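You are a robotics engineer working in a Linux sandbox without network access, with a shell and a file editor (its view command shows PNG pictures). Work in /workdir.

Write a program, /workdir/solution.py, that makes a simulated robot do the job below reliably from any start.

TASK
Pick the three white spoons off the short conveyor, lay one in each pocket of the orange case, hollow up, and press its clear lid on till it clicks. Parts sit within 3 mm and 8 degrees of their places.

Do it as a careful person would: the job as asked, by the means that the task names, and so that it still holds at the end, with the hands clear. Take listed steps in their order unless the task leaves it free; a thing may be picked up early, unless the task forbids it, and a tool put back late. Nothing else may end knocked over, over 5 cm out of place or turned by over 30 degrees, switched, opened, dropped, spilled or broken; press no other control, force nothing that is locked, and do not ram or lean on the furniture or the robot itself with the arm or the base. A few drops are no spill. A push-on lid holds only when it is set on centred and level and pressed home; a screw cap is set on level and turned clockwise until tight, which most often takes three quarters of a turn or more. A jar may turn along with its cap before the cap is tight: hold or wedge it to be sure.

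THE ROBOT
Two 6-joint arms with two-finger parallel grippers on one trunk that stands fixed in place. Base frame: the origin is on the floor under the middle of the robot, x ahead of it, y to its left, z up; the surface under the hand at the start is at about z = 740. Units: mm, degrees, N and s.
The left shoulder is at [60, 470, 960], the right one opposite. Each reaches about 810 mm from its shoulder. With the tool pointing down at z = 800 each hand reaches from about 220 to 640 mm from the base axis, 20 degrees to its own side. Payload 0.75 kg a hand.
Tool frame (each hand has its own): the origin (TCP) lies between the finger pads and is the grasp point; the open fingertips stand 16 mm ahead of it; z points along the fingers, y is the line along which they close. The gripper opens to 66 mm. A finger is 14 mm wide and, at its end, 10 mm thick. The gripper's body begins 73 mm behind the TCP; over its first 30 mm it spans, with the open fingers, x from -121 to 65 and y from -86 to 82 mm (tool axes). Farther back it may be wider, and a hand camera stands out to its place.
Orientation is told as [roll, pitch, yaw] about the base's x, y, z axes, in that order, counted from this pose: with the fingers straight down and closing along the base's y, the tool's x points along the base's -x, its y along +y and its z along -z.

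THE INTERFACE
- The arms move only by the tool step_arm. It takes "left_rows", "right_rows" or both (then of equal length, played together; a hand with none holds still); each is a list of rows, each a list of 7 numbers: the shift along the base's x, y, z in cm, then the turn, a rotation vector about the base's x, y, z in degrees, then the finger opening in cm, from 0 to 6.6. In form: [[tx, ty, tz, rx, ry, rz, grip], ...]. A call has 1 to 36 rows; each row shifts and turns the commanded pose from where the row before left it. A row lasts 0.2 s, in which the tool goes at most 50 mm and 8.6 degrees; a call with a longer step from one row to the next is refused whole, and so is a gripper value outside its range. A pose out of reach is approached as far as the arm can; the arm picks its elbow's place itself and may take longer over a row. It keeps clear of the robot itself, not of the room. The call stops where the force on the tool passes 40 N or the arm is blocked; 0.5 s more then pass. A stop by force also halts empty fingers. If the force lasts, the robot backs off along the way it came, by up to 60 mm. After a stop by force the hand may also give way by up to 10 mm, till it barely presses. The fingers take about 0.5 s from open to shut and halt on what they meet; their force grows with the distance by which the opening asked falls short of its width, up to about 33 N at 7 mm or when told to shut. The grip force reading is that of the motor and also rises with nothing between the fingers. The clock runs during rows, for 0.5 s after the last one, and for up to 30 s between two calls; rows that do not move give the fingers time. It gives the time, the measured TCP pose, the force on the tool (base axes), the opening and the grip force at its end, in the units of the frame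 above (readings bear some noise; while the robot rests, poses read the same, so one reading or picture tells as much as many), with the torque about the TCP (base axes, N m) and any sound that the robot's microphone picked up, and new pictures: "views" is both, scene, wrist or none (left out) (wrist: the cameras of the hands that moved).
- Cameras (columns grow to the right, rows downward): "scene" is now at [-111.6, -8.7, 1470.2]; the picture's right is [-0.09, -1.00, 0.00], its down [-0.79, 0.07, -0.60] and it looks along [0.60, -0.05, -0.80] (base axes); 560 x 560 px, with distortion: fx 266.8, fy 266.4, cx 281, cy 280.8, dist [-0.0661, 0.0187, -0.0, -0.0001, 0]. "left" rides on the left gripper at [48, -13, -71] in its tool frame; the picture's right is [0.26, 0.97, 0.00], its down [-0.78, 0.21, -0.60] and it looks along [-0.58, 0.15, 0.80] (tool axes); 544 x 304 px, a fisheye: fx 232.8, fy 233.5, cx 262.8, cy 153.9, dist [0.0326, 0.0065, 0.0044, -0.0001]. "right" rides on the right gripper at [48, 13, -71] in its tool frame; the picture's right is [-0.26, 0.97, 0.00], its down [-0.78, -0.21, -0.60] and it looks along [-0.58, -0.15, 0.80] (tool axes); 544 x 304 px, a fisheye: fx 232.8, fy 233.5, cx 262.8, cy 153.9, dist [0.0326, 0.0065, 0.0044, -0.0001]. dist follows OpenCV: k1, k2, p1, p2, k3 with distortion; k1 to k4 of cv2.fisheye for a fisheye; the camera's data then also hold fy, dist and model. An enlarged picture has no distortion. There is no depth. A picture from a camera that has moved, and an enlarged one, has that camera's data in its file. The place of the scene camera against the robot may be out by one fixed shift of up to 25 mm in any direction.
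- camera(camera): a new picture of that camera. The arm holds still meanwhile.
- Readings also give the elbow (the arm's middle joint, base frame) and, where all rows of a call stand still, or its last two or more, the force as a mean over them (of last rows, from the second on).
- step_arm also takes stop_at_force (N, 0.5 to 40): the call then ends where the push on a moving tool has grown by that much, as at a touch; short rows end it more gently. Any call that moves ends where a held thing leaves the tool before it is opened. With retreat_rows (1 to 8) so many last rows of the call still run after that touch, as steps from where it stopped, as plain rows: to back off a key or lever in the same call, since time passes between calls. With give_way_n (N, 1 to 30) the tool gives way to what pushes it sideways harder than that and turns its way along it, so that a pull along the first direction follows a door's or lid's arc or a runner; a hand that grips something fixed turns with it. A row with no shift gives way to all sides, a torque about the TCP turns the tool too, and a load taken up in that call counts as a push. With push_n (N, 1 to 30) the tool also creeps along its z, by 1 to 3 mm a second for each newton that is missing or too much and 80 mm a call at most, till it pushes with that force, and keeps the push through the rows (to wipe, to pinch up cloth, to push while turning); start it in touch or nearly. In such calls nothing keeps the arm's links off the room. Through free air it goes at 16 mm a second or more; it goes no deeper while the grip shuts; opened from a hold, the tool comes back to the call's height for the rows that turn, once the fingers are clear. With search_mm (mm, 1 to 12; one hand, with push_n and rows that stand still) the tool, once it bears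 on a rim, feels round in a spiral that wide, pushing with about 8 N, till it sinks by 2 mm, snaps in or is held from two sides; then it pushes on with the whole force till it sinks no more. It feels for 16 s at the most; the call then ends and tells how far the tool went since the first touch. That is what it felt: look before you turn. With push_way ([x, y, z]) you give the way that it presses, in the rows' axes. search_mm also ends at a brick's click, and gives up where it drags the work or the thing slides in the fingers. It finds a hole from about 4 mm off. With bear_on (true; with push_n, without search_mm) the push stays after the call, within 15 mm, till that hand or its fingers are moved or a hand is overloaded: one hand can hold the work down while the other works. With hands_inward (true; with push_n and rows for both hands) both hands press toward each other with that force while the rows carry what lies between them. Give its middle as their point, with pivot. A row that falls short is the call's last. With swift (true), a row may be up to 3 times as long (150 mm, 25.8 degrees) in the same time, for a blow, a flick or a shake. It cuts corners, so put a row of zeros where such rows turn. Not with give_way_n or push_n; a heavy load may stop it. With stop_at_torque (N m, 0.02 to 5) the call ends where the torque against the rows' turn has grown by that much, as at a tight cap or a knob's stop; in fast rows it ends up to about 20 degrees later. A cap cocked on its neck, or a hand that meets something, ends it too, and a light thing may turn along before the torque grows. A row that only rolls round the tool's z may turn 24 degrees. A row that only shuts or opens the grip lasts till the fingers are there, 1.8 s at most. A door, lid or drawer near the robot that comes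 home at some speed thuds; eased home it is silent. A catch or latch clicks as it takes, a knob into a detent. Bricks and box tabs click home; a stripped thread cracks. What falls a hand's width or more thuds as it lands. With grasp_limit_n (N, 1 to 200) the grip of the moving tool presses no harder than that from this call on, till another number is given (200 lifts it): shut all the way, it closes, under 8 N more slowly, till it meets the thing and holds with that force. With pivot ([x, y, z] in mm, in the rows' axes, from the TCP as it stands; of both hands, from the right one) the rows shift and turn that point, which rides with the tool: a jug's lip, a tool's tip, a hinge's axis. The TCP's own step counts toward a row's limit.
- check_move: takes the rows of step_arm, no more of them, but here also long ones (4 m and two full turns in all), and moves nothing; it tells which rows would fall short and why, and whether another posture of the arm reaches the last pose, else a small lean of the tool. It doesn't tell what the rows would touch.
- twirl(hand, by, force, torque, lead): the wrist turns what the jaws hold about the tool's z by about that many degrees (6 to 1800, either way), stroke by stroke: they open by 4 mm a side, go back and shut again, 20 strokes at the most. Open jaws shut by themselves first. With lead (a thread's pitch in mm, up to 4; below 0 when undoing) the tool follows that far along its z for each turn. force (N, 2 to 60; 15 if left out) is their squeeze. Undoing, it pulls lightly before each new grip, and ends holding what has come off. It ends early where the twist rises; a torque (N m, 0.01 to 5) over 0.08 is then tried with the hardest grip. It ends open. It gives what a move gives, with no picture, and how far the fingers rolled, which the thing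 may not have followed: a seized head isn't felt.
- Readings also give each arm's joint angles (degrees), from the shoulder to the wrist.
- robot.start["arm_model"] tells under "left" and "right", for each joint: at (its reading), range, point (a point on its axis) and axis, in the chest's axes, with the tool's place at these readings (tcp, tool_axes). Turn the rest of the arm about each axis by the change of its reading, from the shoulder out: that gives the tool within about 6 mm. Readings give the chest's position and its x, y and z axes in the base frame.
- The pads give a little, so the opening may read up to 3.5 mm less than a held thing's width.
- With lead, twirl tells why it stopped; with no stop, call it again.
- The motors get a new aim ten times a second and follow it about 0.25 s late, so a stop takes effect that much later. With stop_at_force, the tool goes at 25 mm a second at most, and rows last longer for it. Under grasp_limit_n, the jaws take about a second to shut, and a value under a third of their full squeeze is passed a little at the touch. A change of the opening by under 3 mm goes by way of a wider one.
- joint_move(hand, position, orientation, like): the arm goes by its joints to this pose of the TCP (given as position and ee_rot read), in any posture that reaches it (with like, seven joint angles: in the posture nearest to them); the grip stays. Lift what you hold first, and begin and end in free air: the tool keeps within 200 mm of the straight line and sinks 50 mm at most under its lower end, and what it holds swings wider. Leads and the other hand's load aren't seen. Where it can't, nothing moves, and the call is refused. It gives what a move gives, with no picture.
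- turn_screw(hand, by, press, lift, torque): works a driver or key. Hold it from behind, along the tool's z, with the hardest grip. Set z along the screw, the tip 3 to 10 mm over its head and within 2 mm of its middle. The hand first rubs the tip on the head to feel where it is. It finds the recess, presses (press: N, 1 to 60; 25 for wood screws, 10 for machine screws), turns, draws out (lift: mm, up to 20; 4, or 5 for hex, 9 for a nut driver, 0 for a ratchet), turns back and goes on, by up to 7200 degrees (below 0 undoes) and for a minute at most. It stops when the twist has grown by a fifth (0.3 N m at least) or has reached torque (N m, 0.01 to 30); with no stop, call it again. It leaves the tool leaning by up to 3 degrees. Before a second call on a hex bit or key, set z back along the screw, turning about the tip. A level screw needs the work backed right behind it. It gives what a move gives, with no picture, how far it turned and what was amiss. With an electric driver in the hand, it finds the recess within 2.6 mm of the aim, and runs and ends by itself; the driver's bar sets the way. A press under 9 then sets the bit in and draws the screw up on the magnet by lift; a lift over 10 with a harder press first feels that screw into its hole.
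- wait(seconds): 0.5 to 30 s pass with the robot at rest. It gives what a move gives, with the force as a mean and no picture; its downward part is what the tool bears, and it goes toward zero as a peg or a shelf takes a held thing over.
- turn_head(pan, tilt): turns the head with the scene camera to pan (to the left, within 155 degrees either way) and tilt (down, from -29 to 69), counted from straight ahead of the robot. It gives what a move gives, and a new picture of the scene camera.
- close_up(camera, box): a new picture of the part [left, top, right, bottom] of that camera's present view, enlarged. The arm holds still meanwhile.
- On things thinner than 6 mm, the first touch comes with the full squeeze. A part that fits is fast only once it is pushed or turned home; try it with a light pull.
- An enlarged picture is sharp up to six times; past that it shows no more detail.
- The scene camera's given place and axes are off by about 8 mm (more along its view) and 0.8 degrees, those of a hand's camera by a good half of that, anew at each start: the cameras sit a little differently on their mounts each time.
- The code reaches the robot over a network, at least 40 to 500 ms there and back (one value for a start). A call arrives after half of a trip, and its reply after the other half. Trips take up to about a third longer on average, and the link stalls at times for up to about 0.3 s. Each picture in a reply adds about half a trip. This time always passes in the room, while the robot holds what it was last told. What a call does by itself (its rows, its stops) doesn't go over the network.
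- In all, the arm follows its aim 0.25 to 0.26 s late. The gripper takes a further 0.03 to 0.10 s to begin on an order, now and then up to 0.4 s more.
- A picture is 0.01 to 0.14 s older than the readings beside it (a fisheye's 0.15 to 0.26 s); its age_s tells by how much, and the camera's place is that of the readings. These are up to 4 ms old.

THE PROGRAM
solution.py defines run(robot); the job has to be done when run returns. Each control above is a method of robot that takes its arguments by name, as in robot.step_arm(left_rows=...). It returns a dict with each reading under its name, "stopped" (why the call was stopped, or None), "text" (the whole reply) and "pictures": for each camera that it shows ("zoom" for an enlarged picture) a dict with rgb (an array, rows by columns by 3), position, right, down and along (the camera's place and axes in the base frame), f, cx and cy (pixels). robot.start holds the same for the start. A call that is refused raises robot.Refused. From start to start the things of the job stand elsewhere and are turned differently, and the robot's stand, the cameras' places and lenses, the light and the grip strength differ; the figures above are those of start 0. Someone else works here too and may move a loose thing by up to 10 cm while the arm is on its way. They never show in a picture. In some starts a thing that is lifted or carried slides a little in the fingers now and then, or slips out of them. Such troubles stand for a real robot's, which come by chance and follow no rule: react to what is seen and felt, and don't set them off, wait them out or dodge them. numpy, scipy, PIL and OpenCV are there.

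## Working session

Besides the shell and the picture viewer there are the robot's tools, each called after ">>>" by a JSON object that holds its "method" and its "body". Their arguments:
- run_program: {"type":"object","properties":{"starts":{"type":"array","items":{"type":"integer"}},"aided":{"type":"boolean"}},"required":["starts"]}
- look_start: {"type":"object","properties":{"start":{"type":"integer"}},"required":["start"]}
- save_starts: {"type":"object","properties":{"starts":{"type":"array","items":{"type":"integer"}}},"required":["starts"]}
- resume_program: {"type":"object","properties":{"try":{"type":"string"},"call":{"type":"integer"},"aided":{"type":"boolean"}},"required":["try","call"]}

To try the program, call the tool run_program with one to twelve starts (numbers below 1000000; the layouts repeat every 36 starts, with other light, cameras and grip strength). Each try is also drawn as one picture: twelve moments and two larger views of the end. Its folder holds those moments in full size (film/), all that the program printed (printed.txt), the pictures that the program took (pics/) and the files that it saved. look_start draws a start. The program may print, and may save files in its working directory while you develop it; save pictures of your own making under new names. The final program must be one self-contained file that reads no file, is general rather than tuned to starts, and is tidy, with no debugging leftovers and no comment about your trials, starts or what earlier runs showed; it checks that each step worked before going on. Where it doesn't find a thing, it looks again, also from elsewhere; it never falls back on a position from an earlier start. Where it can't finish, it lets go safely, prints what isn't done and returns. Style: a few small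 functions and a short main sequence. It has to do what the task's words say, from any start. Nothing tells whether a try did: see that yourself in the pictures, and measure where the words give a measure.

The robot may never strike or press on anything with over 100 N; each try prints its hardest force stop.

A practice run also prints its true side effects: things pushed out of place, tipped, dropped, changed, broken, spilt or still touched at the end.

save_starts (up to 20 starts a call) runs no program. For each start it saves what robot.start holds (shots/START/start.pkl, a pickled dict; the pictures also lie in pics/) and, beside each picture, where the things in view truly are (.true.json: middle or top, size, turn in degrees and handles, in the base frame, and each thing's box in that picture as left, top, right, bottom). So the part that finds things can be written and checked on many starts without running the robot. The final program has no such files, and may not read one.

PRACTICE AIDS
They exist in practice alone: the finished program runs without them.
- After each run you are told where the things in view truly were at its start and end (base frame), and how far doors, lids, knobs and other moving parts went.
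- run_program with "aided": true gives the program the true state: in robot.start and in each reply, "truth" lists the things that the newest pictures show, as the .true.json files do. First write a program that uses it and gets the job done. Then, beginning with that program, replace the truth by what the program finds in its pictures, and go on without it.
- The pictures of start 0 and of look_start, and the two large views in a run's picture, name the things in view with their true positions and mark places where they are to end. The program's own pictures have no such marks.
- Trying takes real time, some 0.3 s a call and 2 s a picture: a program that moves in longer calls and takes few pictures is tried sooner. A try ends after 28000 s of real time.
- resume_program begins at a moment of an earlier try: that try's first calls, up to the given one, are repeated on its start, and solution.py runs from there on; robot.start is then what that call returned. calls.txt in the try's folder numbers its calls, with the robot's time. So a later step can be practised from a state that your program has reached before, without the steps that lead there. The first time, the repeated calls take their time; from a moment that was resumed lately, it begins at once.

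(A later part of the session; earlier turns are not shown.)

```bash
cd /workdir; awk '/^plan (107|128|168|211|272|303) /{n=7} n-->0' runs/056_start98/dbg.txt | grep -v "^survey" | cut -c1-170; echo; grep -v "settle\|held" runs/056_start104/dbg.txt | sed -e 's/ r-\?0.[0-9] p-\?0.[0-9]//g' | cut -c1-175 | tail -n +8
```

```text
plan 107 upturned spoon left cost 0.7 from (529.1 -60.3 810.2 y-83.6 r0.0 p0.0) lean -42 roll 0 to (501.5 204.0 843.5 y30.0 r0.0 p-80.0) 337
    109 long spoon (535.3 -69.9 810.2 y-83.9 r0.0 p0.0) d [ 6.2 -9.6 -0.1 -0.4] 0.62 true [537.0, -70.0, 814.0] y-85.0 t180
    111 long spoon (535.6 -69.4 812.6 y-84.0 r0.4 p0.1) d [ 0.3  0.5  2.4 -0. ] 0.67 true [537.0, -70.0, 814.0] y-85.0 t180
      settle 115 4 [-0.1  0.2  0.1  0.2  0.2 -0. ] [-8.6, 6.4, 2.5]
    gripped 118 31.7 4.5
plan 128 upturned spoon left cost 0.6 from (529.1 -60.3 810.2 y-83.6 r0.0 p0.0) lean -42 roll 0 to (501.5 204.0 843.5 y30.0 r0.0 p-80.0) 337
    130 long spoon (535.0 -69.7 810.2 y-84.4 r0.0 p0.0) d [ 5.9 -9.4 -0.1 -0.8] 0.66 true [537.0, -70.0, 814.0] y-85.0 t180
    132 long spoon (535.4 -68.8 811.8 y-84.0 r0.6 p-0.3) d [0.4 0.9 1.7 0.4] 0.65 true [537.0, -70.0, 814.0] y-85.0 t180
      settle 137 5 [ 0.9 -1.1  5.6 -0.1 -0.5 -0.2] [-14.1, 11.7, 1.2]
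Starting the step again: something holds the fingers up
    144 FAILED spot long spoon expected (529.1 -60.3 810.2 y-83.6 r0.0 p0.0) last (534.5 -74.1 810.7 y-60.2 r0.8 p0.2) 0.13 true [537.0, -70.0, 814.0] y-85.0 t180
plan 168 upturned spoon left cost 0.2 from (524.4 -43.8 810.3 y-86.4 r0.0 p0.0) lean -37 roll 0 to (501.5 204.0 843.5 y30.0 r0.0 p-80.0) 424
    170 long spoon (529.8 -51.4 810.4 y-86.6 r0.0 p0.0) d [ 5.4 -7.6  0.  -0.3] 0.68 true [533.0, -54.0, 814.0] y-87.0 t180
    172 long spoon (530.1 -50.8 812.1 y-86.5 r0.6 p-0.6) d [0.3 0.7 1.7 0.1] 0.72 true [533.0, -54.0, 814.0] y-87.0 t180
      settle 174 2 [ 1.  -0.5 -0.4 -0.1 -0.1  0. ] [10.6, -8.2, -1.4]
Starting the step again: the fingers missed the upturned spoon
    186 long spoon (528.1 -47.4 810.3 y-87.1 r0.0 p0.0) d [ 3.8 -3.5 -0.  -0.7] 0.88 true [533.0, -54.0, 814.0] y-87.0 t180
plan 211 upturned spoon left cost 0.4 from (530.7 -25.0 810.3 y-86.9 r0.0 p0.0) lean -37 roll 0 to (501.5 204.0 843.5 y30.0 r0.0 p-80.0) 34
    213 long spoon (536.1 -31.5 810.3 y-86.2 r0.0 p0.0) d [ 5.3 -6.6 -0.   0.8] 0.72 true [539.0, -34.0, 814.0] y-87.0 t180
    215 long spoon (536.0 -30.8 811.5 y-86.2 r0.5 p-0.5) d [-0.1  0.7  1.2 -0. ] 0.73 true [539.0, -34.0, 814.0] y-87.0 t180
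      settle 220 5 [-0.8 -1.2 -0.1  0.   0.1 -0.4] [-7.1, 6.2, 1.4]
    gripped 223 30.6 4.7
plan 233 upturned spoon left cost 0.4 from (530.4 -24.9 810.3 y-87.4 r0.0 p0.0) lean -37 roll 0 to (501.5 204.0 843.5 y30.0 r0.0 p-80.0) 384
plan 272 upturned spoon left cost 0.1 from (503.4 -32.2 810.3 y-74.0 r0.0 p0.0) lean -37 roll 0 to (501.5 204.0 843.5 y30.0 r0.0 p-80.0) 235
    274 long spoon (508.1 -36.4 810.4 y-72.0 r0.0 p0.0) d [ 4.7 -4.2  0.1  2. ] 0.78 true [512.0, -42.0, 814.0] y-73.0 t180
    276 long spoon (508.2 -37.1 811.3 y-72.2 r0.6 p-0.9) d [ 0.1 -0.7  0.9 -0.3] 0.77 true [512.0, -42.0, 814.0] y-73.0 t180
      settle 281 5 [-0.2  0.3 -0.7  0.4 -0.  -0.2] [-0.6, 0.5, -3.4]
Starting the step again: the fingers missed the upturned spoon
    293 long spoon (520.0 -51.2 810.0 y-79.8 r0.0 p0.0) d [ 3.3 -3.6 -0.3 -1.3] 0.89 true [525.0, -57.0, 814.0] y-80.0 t180
plan 303 upturned spoon left cost 0.2 from (518.1 -29.5 810.3 y-81.2 r0.0 p0.0) lean -37 roll 0 to (501.5 204.0 843.5 y30.0 r0.0 p-80.0) 126
    305 long spoon (522.9 -35.7 810.8 y-79.1 r0.0 p0.0) d [ 4.8 -6.2  0.5  2.1] 0.78 true [526.0, -39.0, 814.0] y-80.0 t180
    307 long spoon (522.8 -34.6 811.6 y-79.1 r0.5 p-0.9) d [-0.1  1.2  0.8 -0.1] 0.76 true [526.0, -39.0, 814.0] y-80.0 t180
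      settle 310 3 [ 0.7 -0.8 -0.6 -0.3 -0.2  0.4] [-3.1, 3.3, 2.3]
    gripped 313 12.0 7.4
plan 323 spoon left cost -0.2 from (464.1 186.8 809.9 y13.6 r0.0 p0.0) lean -0 roll 0 to (342.8 153.1 754.1 y-166.1 r0.1 p-0.1) 0

survey 68 213.4 case (335.4 106.4 740.1 y-73.8) lid (324.8 -139.2 740.0 y77.9) [(498, 242, 810, 107), (492, -13, 810, -82), (498, 70, 810, 163)] set() tilts []
plan 68 spoon left cost -0.2 from (497.7 242.0 809.8 y107.2) lean -0 roll 0 to (318.6 164.0 754.1 y16.2) 0
    70 long spoon (498.0 241.0 810.9 y105.8) d [ 0.3 -1.   1.  -1.5] 0.89 true [501.0, 242.0, 814.0] y106.0 t0
    72 long spoon (497.9 241.0 810.9 y105.8) d [-0.1 -0.  -0.   0. ] 0.92 true [501.0, 242.0, 814.0] y106.0 t0
    gripped 76 32.9 8.5
    79 spoon case (335.4 105.8 738.9 y-73.5) d [-0.1 -0.6 -1.2  0.2] 0.67 true [339.0, 105.0, 750.0] y-74.0 t0
    81 spoon case (335.9 105.6 739.3 y-73.5) d [ 0.5 -0.2  0.4  0. ] 0.67 true [339.0, 105.0, 750.0] y-74.0 t0
    88 spoon case (335.3 105.7 739.2 y-73.5) d [-0.6  0.1 -0.2  0. ] 0.67 true [339.0, 105.0, 750.0] y-73.0 t0
    88 long spoon (318.7 161.2 753.6 y14.7 r3.0 p0.2) d [ 0.5 -2.   0.5 -1.8] 0.92 true [322.0, 160.0, 758.0] y15.0 t0
survey 93 271.1 case (335.3 106.3 740.1 y-73.7) lid (324.8 -139.2 740.0 y77.8) [(492, -13, 810, -82), (498, 70, 810, 163)] {0} tilts []
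plan 93 spoon left cost 0.3 from (497.5 70.4 810.0 y162.9) lean 10 roll 0 to (335.3 106.3 754.1 y16.3) 0
    96 long spoon (497.8 68.7 810.7 y163.2) d [ 0.2 -1.7  0.7  0.3] 0.74 true [502.0, 69.0, 814.0] y163.0 t0
    98 long spoon (497.7 68.8 811.0 y163.1 r2.0 p-0.3) d [-0.1  0.1  0.3 -0. ] 0.92 true [502.0, 69.0, 814.0] y163.0 t0
    gripped 101 33.1 7.7
    105 spoon case (335.0 105.2 739.6 y-73.5) d [-0.3 -1.  -0.6  0.1] 0.71 true [339.0, 105.0, 750.0] y-73.0 t0
    107 spoon case (335.2 105.5 739.3 y-73.5) d [ 0.2  0.3 -0.3  0. ] 0.71 true [339.0, 105.0, 750.0] y-73.0 t0
    113 spoon case (335.0 105.9 738.7 y-73.5) d [-0.2  0.3 -0.6  0. ] 0.71 true [339.0, 105.0, 750.0] y-73.0 t0
    113 long spoon (334.6 106.6 753.3 y16.2) d [-0.3  0.7  0.6 -0.3] 0.92 true [338.0, 106.0, 758.0] y16.0 t0
survey 118 342.2 case (335.2 106.3 740.2 y-73.7) lid (324.8 -139.2 740.0 y77.8) [(492, -13, 810, -82)] {0, 1} tilts []
plan 118 spoon left cost 1.3 from (492.1 -13.3 809.9 y-81.7) lean -30 roll 0 to (352.1 48.7 754.3 y16.3) 0
    120 long spoon (492.0 -16.1 811.0 y-81.6) d [-0.2 -2.8  1.   0. ] 0.92 true [496.0, -15.0, 814.0] y-81.0 t0
    122 long spoon (492.0 -15.8 810.9 y-81.4) d [ 0.1  0.3 -0.1  0.2] 0.94 true [496.0, -15.0, 814.0] y-81.0 t0
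    gripped 125 32.7 8.1
    128 spoon case (335.8 106.3 739.6 y-73.6) d [ 0.6  0.  -0.6  0. ] 0.72 true [339.0, 105.0, 750.0] y-73.0 t0
    130 spoon case (337.0 106.4 739.1 y-73.6) d [ 1.2  0.1 -0.5  0. ] 0.68 true [339.0, 105.0, 750.0] y-73.0 t0
    136 spoon case (336.6 106.6 738.7 y-73.6) d [-0.4  0.2 -0.4 -0. ] 0.63 true [339.0, 105.0, 750.0] y-73.0 t0
    136 long spoon (354.4 50.4 754.0 y15.5) d [ 0.9  1.3  1.2 -0.8] 0.72 true [357.0, 49.0, 758.0] y16.0 t0
survey 141 408.2 case (335.3 106.3 740.2 y-73.6) lid (324.8 -139.2 740.0 y77.9) [] {0, 1, 2} tilts []
plan 141 lid right cost 2.2 from (324.8 -139.2 740.0 y77.9) lean -0 roll 0 to (312.2 -110.0 740.0 y90.0) None
    143 case lid (325.5 -140.7 738.4 y77.5) d [ 0.7 -1.5 -1.6 -0.4] 0.85 true [328.0, -142.0, 757.0] y-102.0 t0
    145 case lid (326.0 -140.6 737.8 y77.3) d [ 0.5  0.1 -0.6 -0.2] 0.90 true [328.0, -142.0, 757.0] y-102.0 t0
    gripped 147 14.9 33.1
survey 158 457.9 case (335.3 106.3 740.2 y-73.6) lid (312.0 -109.0 740.0 y89.5) [] {0, 1, 2} tilts []
plan 158 lid left cost 0.4 from (312.0 -109.0 740.0 y89.5) lean 20 roll 0 to (335.2 106.3 755.2 y106.4) 1
    160 case lid (310.8 -110.4 739.8 y90.4) d [-1.2 -1.4 -0.2  0.9] 0.86 true [315.0, -112.0, 757.0] y-90.0 t0
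    162 case lid (310.9 -110.9 739.5 y90.2) d [ 0.1 -0.5 -0.3 -0.2] 0.90 true [315.0, -112.0, 757.0] y-90.0 t0
    gripped 164 15.1 33.5
    169 spoon case (334.9 103.7 735.3 y-73.6) d [-0.3 -2.5 -4.9 -0. ] 0.60 true [339.0, 105.0, 750.0] y-73.0 t0
    171 spoon case (334.4 104.9 736.9 y-73.5) d [-0.5  1.1  1.5  0.1] 0.54 true [339.0, 105.0, 750.0] y-73.0 t0
Starting the step again: the lid has slid in the fingers
survey 183 524.5 case (335.3 106.3 740.2 y-73.6) lid (310.8 -108.8 740.0 y90.2) [] {0, 1, 2} tilts []
plan 183 lid left cost 1.0 from (310.8 -108.8 740.0 y90.2) lean 20 roll 0 to (335.2 106.3 755.2 y106.4) 1
    185 case lid (310.1 -110.6 740.0 y90.7) d [-0.7 -1.8 -0.   0.5] 0.85 true [314.0, -111.0, 757.0] y-89.0 t0
    187 case lid (309.8 -110.7 739.2 y90.5) d [-0.3 -0.1 -0.8 -0.2] 0.90 true [314.0, -111.0, 757.0] y-89.0 t0
    gripped 189 14.9 32.5
survey 196 568.0 case (335.3 106.4 740.1 y-73.5) lid (336.8 -59.8 740.0 y94.5) [] {0, 1, 2} tilts [((354.0, 54.0, 761.0), 35)]
plan 196 lid left cost 0.5 from (336.8 -59.8 740.0 y94.5) lean 20 roll 0 to (335.3 106.4 755.1 y106.5) 1
    198 case lid (329.2 -62.9 743.1 y99.1) d [-7.6 -3.1  3.   4.6] 0.48 true [334.0, -61.0, 767.0] y-82.0 t6
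    200 case lid (329.3 -61.3 750.0 y99.1 r1.0 p0.5) d [0.1 1.7 6.9 0. ] 0.90 true [334.0, -61.0, 767.0] y-82.0 t6
    gripped 205 15.0 33.2
    210 spoon case (334.9 103.9 736.0 y-73.5) d [-0.4 -2.5 -4.2  0. ] 0.61 true [339.0, 105.0, 750.0] y-73.0 t0
    212 spoon case (334.7 104.9 736.7 y-73.5) d [-0.3  1.   0.8  0. ] 0.51 true [339.0, 105.0, 750.0] y-73.0 t0
    hooked 222 [1. 1.] [-3.3  4.3  3.3 -0.6 -0.1  0.8] [5.9, -3.2, 3.5] true [335.0, 108.0, 750.0] y-73.0 t0 lid [-1.  0. 22.] 0.0 t0
  # 223 632.5  snap
    pressed 224 True [[5.9, -3.2, 3.5], [1.1, 2.1, 20.4]] [5.2, -1.4, 5.4] true [334.0, 108.0, 750.0] y-73.0 t0 lid [ 0.  0. 21.] 0.0 t0
survey 230 646.3 case (330.5 109.2 739.8 y-72.8) lid (329.2 109.6 754.8 y-72.4) [] {0, 1, 2} tilts []
Done: the three white spoons are in the case and its lid has clicked on.
```

```bash
cd /workdir && ls && ls dev && wc -l dev/geo.py dev/see.py dev/arm.py dev/world.py dev/job.py && cat dev/build.sh
```

```text
dev
pics
runs
shots
solution.py
start0
X.pkl
arm.py
b.sh
ba1.py
build.sh
c1.py
c2.py
cal.py
calib_data.py
calib_model.py
casefit.py
common.py
core.py
core_old.py
dbg.py
drop.py
dyn.py
e1.py
e10.py
e11.py
e12.py
e13.py
e14.py
e2.py
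e3.py
e4.py
e5.py
e6.py
e7.py
e8.py
e9.py
ed.py
env.py
fingfit.py
fingfit2.py
fingfit3.py
flip.py
geo.py
j.py
job.py
k.py
k1.py
k2.py
k3.py
k4.py
k5.py
k6.py
k7.py
k8.py
k9.py
lg.py
lidfit.py
mont.py
mv.py
o1.py
o2.py
o3.py
off.py
old
p1.py
p10.py
p11.py
p2.py
p3.py
p4.py
p5.py
p6.py
p7.py
p8.py
p9.py
ps.py
q1.py
q2.py
q3.py
q4.py
q5.py
q6.py
q7.py
q8.py
q9.py
reach.py
rel.py
res.py
rp.py
see.py
sh.py
shapefit.py
spoonfit.py
spy.py
st.py
stress.py
sv.py
t1.py
t10.py
t11.py
t12.py
t13.py
t14.py
t15.py
t16.py
t17.py
t18.py
t2.py
t3.py
t4.py
t5.py
t6.py
t7.py
t8.py
t9.py
u.sh
v31
v37
v44
vis.py
world.py
x1.py
x2.py
x3.py
x4.py
x5.py
x6.py
   98 dev/geo.py
  228 dev/see.py
  129 dev/arm.py
  249 dev/world.py
  380 dev/job.py
 1084 total
cd /workdir; if [ "$1" = final ]; then cat dev/{geo,see,arm,world,job}.py > solution.py; elif [ -n "$1" ]; then cat dev/{geo,see,arm,world,job,dbg,$1}.py > solution.py; else cat dev/{geo,see,arm,world,job,dbg}.py > solution.py; fi; python3 -c "import runpy;runpy.run_path('solution.py')"; wc -l solution.py
```

```bash
cd /workdir && cat dev/job.py
```

```text
# ---------------------------------------------------------------- choosing what to move, with which hand, to where

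def pinches(point, depth, leans, rolls=(0,)):
    """Tool poses that pinch a thing across at a point, the pads' lowest corner `depth` below it, and their costs."""
    poses, costs = [], []
    for lean, yaw, roll in product(leans, (0, 180), rolls):
        corner = np.copysign(7, lean)
        poses.append(frame(point, (roll, 0, 0)) @ turned(z=yaw) @ frame((corner * np.cos(np.radians(2 * lean)), 0, -depth))
                     @ turned(y=180 + lean) @ frame((corner, 0, -16)))
        costs.append(((lean - 5) / 35) ** 2 + (roll / 3) ** 2 * (1 + (lean / 22) ** 2))
    return np.array(poses), np.array(costs)


def upturned_pinches():
    """Hollow down, a spoon is widest on the ground. Pads hold it only standing flat there on both sides of the rim,
    or leaning so far back that their lowest corner meets the stub."""
    rim, stub = pinches((3.5, 0, 0), -2, (0,))[0], pinches((-26, 0, 0), -2, (-42, -37, 37, 42))[0]
    return np.r_[rim, stub[stub[:, 0, 2] > 0]], np.zeros(6)


Part = namedtuple("Part", "name shape opening widths squeeze footprint carry_height doubt play grasps grasp_costs")
A_SPOON = Part("spoon", SPOON, 44, (29, 37), 9, (34, 18), TRAVEL, TILTED, (4, 1, 3, 3, 6, 3),
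               *pinches((3.3, 0, 7.6), 5.2, range(-30, 41, 10), (0, -4, 4)))
AN_UPTURNED = Part("upturned spoon", UPTURNED, 44, (10, 37), 4, (34, 18), 900, TILTED, None, *upturned_pinches())
THE_LID = Part("lid", HANDLE, 34, (12, 20), 200, (96, 46), 900, LOOSE, (4, .5, 4, .1, .1, .3),
               *pinches((0, 0, 27), 9, range(-10, 31, 10)))
A_RAKE = Part("fingertips", None, 12, None, 0, None, TRAVEL, None, None, *pinches((0, 0, 0), -2.6, range(-40, 41, 10)))
DRAG_FORCE, SPOON_TOP = 3.5, [(3, 0, 6), (-15, 0, 6), (21, 0, 6), (3, 10, 6), (3, -10, 6)]
Carry = namedtuple("Carry", "cost arm part source grasp stop goal")


def effort(place, part, poses, ground):
    """How awkward it is to hold the part there, by arm, pose and grasp."""
    tools = np.array(poses)[:, None] @ part.grasps
    return np.array([strain(arm, tools, ground, part.opening, part.carry_height) for arm in place.arms]) + part.grasp_costs / 2


def free_spots(place, part, ground):
    """Places between the arms where the part would lie on bare belt or table."""
    xs, ys = (np.linspace(-half, half, half // 6 + 1) for half in np.add(part.footprint, 12))
    choices = product(place.belt[0, 3] + np.arange(-200, 30, 12), range(-200, 201, 15), range(0, 360, 15))
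    spots = np.array([frame((x, y, 0), (0, 0, yaw)) for x, y, yaw in choices])
    heights = ground(apply(spots, list(product(xs, ys, [0]))))
    spots[:, 2, 3] = heights[:, 0]
    spots = spots[(heights == TABLE).all(1) | (heights == BELT).all(1)]
    return np.random.default_rng(0).permutation(spots)[:1000]


def routes(place, part, goals, ground):
    """Where the part may be put, the goals and then free spots, and the cost from there on by arm, place and grasp."""
    spots = free_spots(place, part, ground)
    at_spot = effort(place, part, spots, ground)
    costs = at_goal = effort(place, part, goals, ground) - abs(goals[:, 1:2, 3]) / 300
    for _ in range(2):
        onward = (at_spot + costs.min(1, keepdims=True)).min((0, 2))
        costs = np.concatenate([at_goal, at_spot + onward[:, None] + 2], 1)
    return np.r_[goals, spots], costs


def plan_carry(place, part, source, goals, limit=np.inf):
    """The easiest carry toward a goal. It ends on a free spot where no grasp suits both the source and a goal."""
    ground = place.relief(source)
    (stops, costs), at_source = routes(place, part, goals, ground), effort(place, part, [source], ground)
    way = norm((source - stops)[..., 0], axis=1) / 10 + norm((source - stops)[..., 3], axis=1) / 1500
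    variety = np.random.default_rng(place.setbacks).random(at_source.shape) * min(place.setbacks, 2) * .7
    costs = costs + np.where(at_source < limit, at_source + variety, np.inf) + way[:, None]
    arm, stop, grasp = np.unravel_index(costs.argmin(), costs.shape)
    return Carry(costs.min(), place.arms[arm], part, source, part.grasps[grasp], stops[stop], stop if stop < len(goals) else None)


def easiest(costs):
    if not np.isfinite(costs.min()):
        raise Setback("no hand reaches the thing that has to be slid")
    return np.unravel_index(costs.argmin(), costs.shape)


def plan_slide(place, part, spoon, goals):
    """The arm, its pose behind the spoon or else on top of it, the shortest clear shift to where the spoon is easy to
    pinch, and the force to press on it with."""
    outline, slides = apply(spoon, np.concatenate(SPOON.solids) * (1.1, 1.2, 0)), []
    for bearing, length in product(range(0, 360, 15), range(25, 101, 15)):
        middle = frame(spoon[:3, 3], (0, 0, bearing))
        shift = middle[:3, 0] * length
        slides.append((middle @ frame((apply(inv(middle), outline)[:, 0].min() - 10, 0, 0)), shift, 0))
        slides += [(frame(spoon[:3, :3] @ top) @ middle, shift, DRAG_FORCE) for top in SPOON_TOP]
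    starts, shifts, forces = map(np.array, zip(*slides))
    moves, ground = np.array([frame(shift) for shift in shifts]), place.relief(spoon)
    swept = ground(outline + (np.linspace(.1, 1, 10)[:, None, None] * shifts)[:, :, None])
    onward = effort(place, part, moves @ spoon, ground) + routes(place, part, goals, ground)[1].min(1, keepdims=True) / 2
    costs = 20 * (abs(swept - spoon[2, 3]) > 3).mean((0, 2)) + np.minimum(norm(shifts, axis=1) / 60 + onward.min((0, 2)), 10)
    costs += (forces > 0) * (2 + abs(inv(spoon) @ starts)[:, :2, 3] @ (.03, .2))
    rakes = effort(place, A_RAKE, starts, ground) + effort(place, A_RAKE, moves @ starts, ground)
    arm, k, rake = easiest(rakes + costs[:, None])
    return place.arms[arm], inv(spoon) @ starts[k] @ A_RAKE.grasps[rake], shifts[k] * (1 + 8 / norm(shifts[k])), forces[k]


# ---------------------------------------------------------------- handling

def spot(picture, shape, expected, doubt):
    """The thing's pose, if it lies near where it is expected."""
    seen = locate(picture, shape, expected[:3, 3], 30, doubt, yaw_of(expected) + np.arange(-20, 21, 10), .42)
    if seen is None:
        raise Setback("a thing is no longer where it was")
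    return lying(seen, seen[2, 3])


def confirm(picture, shape, expected, doubt, least=.3):
    """The thing's exact pose, if it lies where it is expected."""
    seen, score = refit(picture, shape, expected, doubt)
    if score < least:
        raise Setback("a thing does not look as expected")
    return seen


def line_up(arm, case):
    """Note how the load sits in the fingers and tell where the case is, from one picture."""
    picture = arm.look()
    held = confirm(picture._replace(pose=arm.mount), arm.load.shape, inv(arm.grasp), arm.load.play, .2)
    arm.grasp = inv(held)
    return confirm(picture.without(arm.load.shape, arm.pose @ held, 8), CASE, case, FLAT, .17)


def lower(arm, tool):
    arm.settle(tool, within=1.1, tries=5)
    if gap(tool, arm.pose)[2] > 4.5:
        arm.move(raised(arm.pose, 35))
        raise Setback("something holds the fingers up")


def pick_up(place, carry):
    arm, part, pose, grasp = carry[1:5]
    arm.travel(overlook(pose @ grasp), opening=part.opening)
    place.failures.append(pose)
    pose = spot(place.view(arm, pose), part.shape, pose, part.doubt)
    arm.move(raised(pose @ grasp, 20))
    pose = confirm(place.view(arm, pose), part.shape, pose, part.doubt)
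    lower(arm, lying(pose, pose[2, 3]) @ grasp)
    if part is AN_UPTURNED:
        arm.follow([arm.pose, arm.pressing(arm.pose, 3.5)])
        arm.grip(0, grasp_limit_n=A_SPOON.squeeze)
    arm.grip(0, grasp_limit_n=part.squeeze)
    arm.load, arm.grasp, arm.taken_from = part, grasp, arm.pose @ inv(grasp)
    if not part.widths[0] < arm.width < part.widths[1]:
        let_go(arm)
        raise Setback(f"the fingers missed the {part.name}")
    place.failures.pop()
    if part is THE_LID and place.overhang(pose) > -15:
        arm.taken_from = frame((-20 - place.overhang(pose), 0, 0)) @ arm.taken_from
        arm.move(raised(arm.pose, 4))
        arm.move(raised(arm.taken_from @ grasp, 4), stride=6)


def let_go(arm):
    opening, arm.load = arm.load.opening, None
    arm.grip(opening)
    arm.move(raised(arm.pose, 35))


def bring(place, arm, tool):
    """Carry the load to above the tool pose, no higher than the things on the way need."""
    poses = arm.swing(*(hovering(pose, arm.load.carry_height) for pose in (arm.pose, tool)))
    points = apply(poses, np.r_[apply(inv(arm.grasp), box(*arm.load.footprint, 0, 8)), HAND, HAND * (1, -1, 1)])
    ground = place.relief()(points + [[[[0, 0, 0]]], [[[22, 0, 0]]]]).max(0)
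    spare = (points[..., 2] - np.maximum(ground, TABLE + 24)).min(1) - 24
    poses[:, 2, 3] -= np.maximum(minimum_filter1d(spare, 3), 0)
    arm.move(hovering(arm.pose, poses[0, 2, 3]))
    arm.follow([arm.pose, *poses[1:], hovering(tool, poses[-1, 2, 3])])


def set_down(place, arm, pose):
    bring(place, arm, tool := pose @ arm.grasp)
    try:
        arm.move(raised(tool, 16))
        arm.move(raised(tool, 2.5), stride=4)
    finally:
        let_go(arm)


def put_back(place):
    """Return to where it was taken from whatever a hand still holds."""
    for arm in place.arms:
        if arm.load:
            arm.grip(0)
        if arm.load and arm.width > 3:
            set_down(place, arm, arm.taken_from)
        arm.load = None


def lay_in(place, arm, pocket):
    """Lay the held spoon in a pocket and check that it has gone down into it."""
    bring(place, arm, raised(place.case @ pocket @ arm.grasp, 45))
    case = line_up(arm, place.case)
    arm.move(raised(case @ pocket @ arm.grasp, 25))
    case = line_up(arm, case)
    goal = frame((-.3, 0, 0)) @ case @ pocket @ frame((.7, 0, 0)) @ arm.grasp
    arm.settle(raised(goal, 11), within=(.8, .8, 1.8, .7, .7, .8))
    tips = apply(inv(case @ pocket) @ goal, np.concatenate(fingers(A_SPOON.opening).solids))[:, 2].min()
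    arm.settle(raised(goal, np.clip(3 - tips, 2.5, 5)), within=(1.2, 1.2, 2, 2, 2, 2), tries=3)
    let_go(arm)
    picture = arm.look()
    goal = confirm(picture, CASE, case, FLAT) @ pocket
    miss = gap(np.eye(4), inv(goal) @ confirm(picture, SPOON, goal, TILTED))
    if norm(miss[:2]) > 2.2 or (abs(miss[2:]) > (2.5, 5, 3.8, 5)).any():
        raise Setback("the spoon has not gone down into its pocket")


def hook_on(arm, case, tool, corner):
    """Lower one corner of the lid past the case's corner, draw the lid against it, and level it."""
    def at(offset, height, tilt):
        return case @ frame((*offset * corner, height), np.array([-3.2 * corner[1], 1.6 * corner[0], 0]) * tilt) @ tool

    arm.settle(at(3.5, 15, 1), within=(1, 1, 1.8, .7, .7, .6))
    arm.settle(at(3.5, 7, 1), within=1.5, tries=3)
    for goal in (at(-3, 6.5, 1), at(-4, 6.5, 1), at(-5, -1, 0)):
        arm.move(goal, stride=2)


def press(arm):
    """Press harder and harder until the lid clicks, and ease off again; tell whether it clicked."""
    start = arm.pose
    aims = [start, *(arm.pressing(start, force) for force in range(9, 25, 3))]
    for step in zip(aims, aims[1:]):
        arm.follow(step)
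        if clicked := "snap" in str(arm.reply.get("heard")):
            break
    arm.follow([step[1], arm.pressing(start, 3)])
    return clicked


def press_on(place, arm, seat):
    """Set the held lid on the case, by one corner after another until it sinks onto its seat, and press it home."""
    case, planned = place.case, arm.grasp
    bring(place, arm, case @ seat @ planned)
    for corner in np.array([(1, 1), (-1, -1), (-1, 1), (1, -1)]) * np.sign(case[0, 1]):
        arm.travel(overlook(case @ seat @ arm.grasp, THE_LID.carry_height), THE_LID.carry_height)
        case = line_up(arm, case)
        arm.move(raised(case @ seat @ arm.grasp, 62))
        case = line_up(arm, case)
        if distance(arm.grasp, planned) > 6:
            raise Setback("the lid has slid in the fingers")
        hook_on(arm, case, seat @ arm.grasp, corner)
        if gap(case @ seat @ arm.grasp, arm.pose)[2] < 5.5 and press(arm):
            return let_go(arm)
    raise Setback("the lid does not click")


def rake(arm, tool, shift, force):
    """Lower the fingertips behind an edge, or press them on a top with a force, and draw them along."""
    arm.move(raised(tool, 15))
    lower(arm, tool)
    aims = [frame(shift * part) @ arm.pressing(tool, force) for part in np.linspace(0, 1, int(norm(shift) / 3) + 2)]
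    arm.follow([arm.pose, *aims])
    arm.follow([aims[-1], frame(shift * -4 / norm(shift) + (0, 0, 20)) @ arm.pose])


def draw_case_out(place, room):
    """Slide the case away from the conveyor's rail: by its channel, or else by friction on the top of a block."""
    end, side = np.sign(place.case[0, :2])
    holds = [((30 * end, 1.4, POCKET_FLOOR), 0, 0)]
    holds += [((x * end, y * side, INSERT_TOP - 2), DRAG_FORCE, 2 + abs(x - 10) / 40)
              for x, y in product((-85, -30, 30, 85), (-28, -36))]
    points, forces, costs = map(np.array, zip(*holds))
    holds = np.array([frame(point, (0, 0, 90)) for point in points])
    arm, k, grasp = easiest(effort(place, A_RAKE, place.case @ holds, place.relief()) + costs[:, None])
    arm, tool = place.arms[arm], holds[k] @ A_RAKE.grasps[grasp]
    arm.travel(overlook(place.case @ tool), opening=0)
    case = confirm(place.view(arm, place.case), CASE, place.case, FLAT)
    length = min(14 + (place.overhang(case) + room + 4) / 1.3, 45 if forces[k] else 80)
    rake(arm, case @ tool, case[:3, 1] * -side * length, forces[k])


def slide_spoon(place, part, spoon, goals):
    """Slide a spoon that is hard to pinch where it lies to a better place; if it lies behind the case, make room first."""
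    x, y, z = gap(place.case, spoon)[:3]
    if x > 0 and abs(y) < 115 and z < 8 and place.overhang(place.case) > -50:
        return draw_case_out(place, 70)
    place.failures.append(spoon)
    arm, tool, shift, force = plan_slide(place, part, spoon, goals)
    arm.travel(overlook(spoon @ tool), opening=A_RAKE.opening)
    with suppress(Setback):
        spoon = spot(place.view(arm, spoon), part.shape, spoon, TILTED)
    rake(arm, spoon @ tool, shift, force)


def turn_over(place, spoon):
    """Take a spoon that lies hollow down by its stub, stand it on its tip and let it tip on to its back;
    or take it by its rim to where that can be done."""
    on_its_tip = frame((34, 0, 0), (0, 0, 180)) @ turned(y=100) @ frame((-34, 0, 0))
    goals, tries = free_spots(place, AN_UPTURNED, place.relief()) @ on_its_tip, place.failures_at(spoon) % 4
    allowed = np.where(AN_UPTURNED.grasps[:, 0, 3] > 0, tries < 3, tries < 2 and not place.on_case(spoon))
    carry = plan_carry(place, AN_UPTURNED, spoon, goals, 9 * allowed)
    if np.isinf(carry.cost):
        return slide_spoon(place, AN_UPTURNED, spoon, goals)
    pick_up(place, carry)
    place.failures.append(spoon)
    set_down(place, carry.arm, carry.stop)


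def open_pockets(place, spoon):
    """The pockets that no spoon but this one lies in or on."""
    others = [pose for pose in place.spoons if pose is not spoon]
    return [k for k, pocket in enumerate(place.case @ POCKETS)
            if k not in place.filled and all(distance(pocket, other) > 42 for other in others)]


def fill_a_pocket(place):
    """Lay a loose spoon in an empty pocket, first of all one that lies astray on the case; or bring one nearer to it."""
    choices = []
    for spoon in place.astray() or place.spoons:
        if empty := open_pockets(place, spoon):
            limit = 9 if place.astray() else (1.8, 9, 0)[place.failures_at(spoon) % 3]
            choices.append((plan_carry(place, A_SPOON, spoon, place.case @ POCKETS[empty], limit), empty))
    if not choices:
        raise Setback("no pocket is free")
    carry, empty = min(choices, key=lambda choice: (choice[0].cost, place.failures_at(choice[0].source)))
    if np.isinf(carry.cost):
        return slide_spoon(place, A_SPOON, carry.source, place.case @ POCKETS[empty])
    pick_up(place, carry)
    if carry.goal is None:
        return set_down(place, carry.arm, carry.stop)
    lay_in(place, carry.arm, POCKETS[empty[carry.goal]])
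    place.filled.add(empty[carry.goal])


def close_case(place):
    """Press the lid on, or bring it nearer to the case."""
    carry = plan_carry(place, THE_LID, place.lid, place.case @ SEATS)
    if np.isinf(carry.cost):
        raise Setback("no hand can take the lid to the case")
    pick_up(place, carry)
    if carry.goal is None:
        return set_down(place, carry.arm, carry.stop)
    press_on(place, carry.arm, SEATS[carry.goal])
    place.closed = True


# ---------------------------------------------------------------- the job

def advance(place):
    """Look at the table and take the next step; tell whether the job is done."""
    put_back(place)
    if not place.calibrated:
        calibrate(place)
    place.survey()
    if place.lacks_something():
        place.search()
    if place.lacks_something():
        raise Setback("the case, the lid or a white spoon is not to be seen")
    if place.closed and norm(gap(place.case, place.lid)[:2]) < 8:
        return True
    place.closed = False
    if place.upturned:
        turn_over(place, place.upturned[0])
    elif place.overhang(place.case) > -RAIL_GAP and not place.astray():
        draw_case_out(place, RAIL_GAP)
    elif len(place.filled) < 3:
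        fill_a_pocket(place)
    else:
        close_case(place)
    return False


def run(robot):
    place = Workplace(robot)
    for _ in range(60):
        try:
            if advance(place):
                print("Done: the three white spoons are in the case and its lid has clicked on.")
                return
            place.setbacks = 0
        except (Setback, robot.Refused) as setback:
            print("Starting the step again:", setback)
            place.setbacks += 1
            if place.setbacks == 10:
                break
    with suppress(Setback, robot.Refused):
        put_back(place)
        for arm in place.arms:
            arm.park()
    print(f"Not done: {len(place.filled)} of 3 spoons are in their pockets, and the lid is not pressed on.")
```

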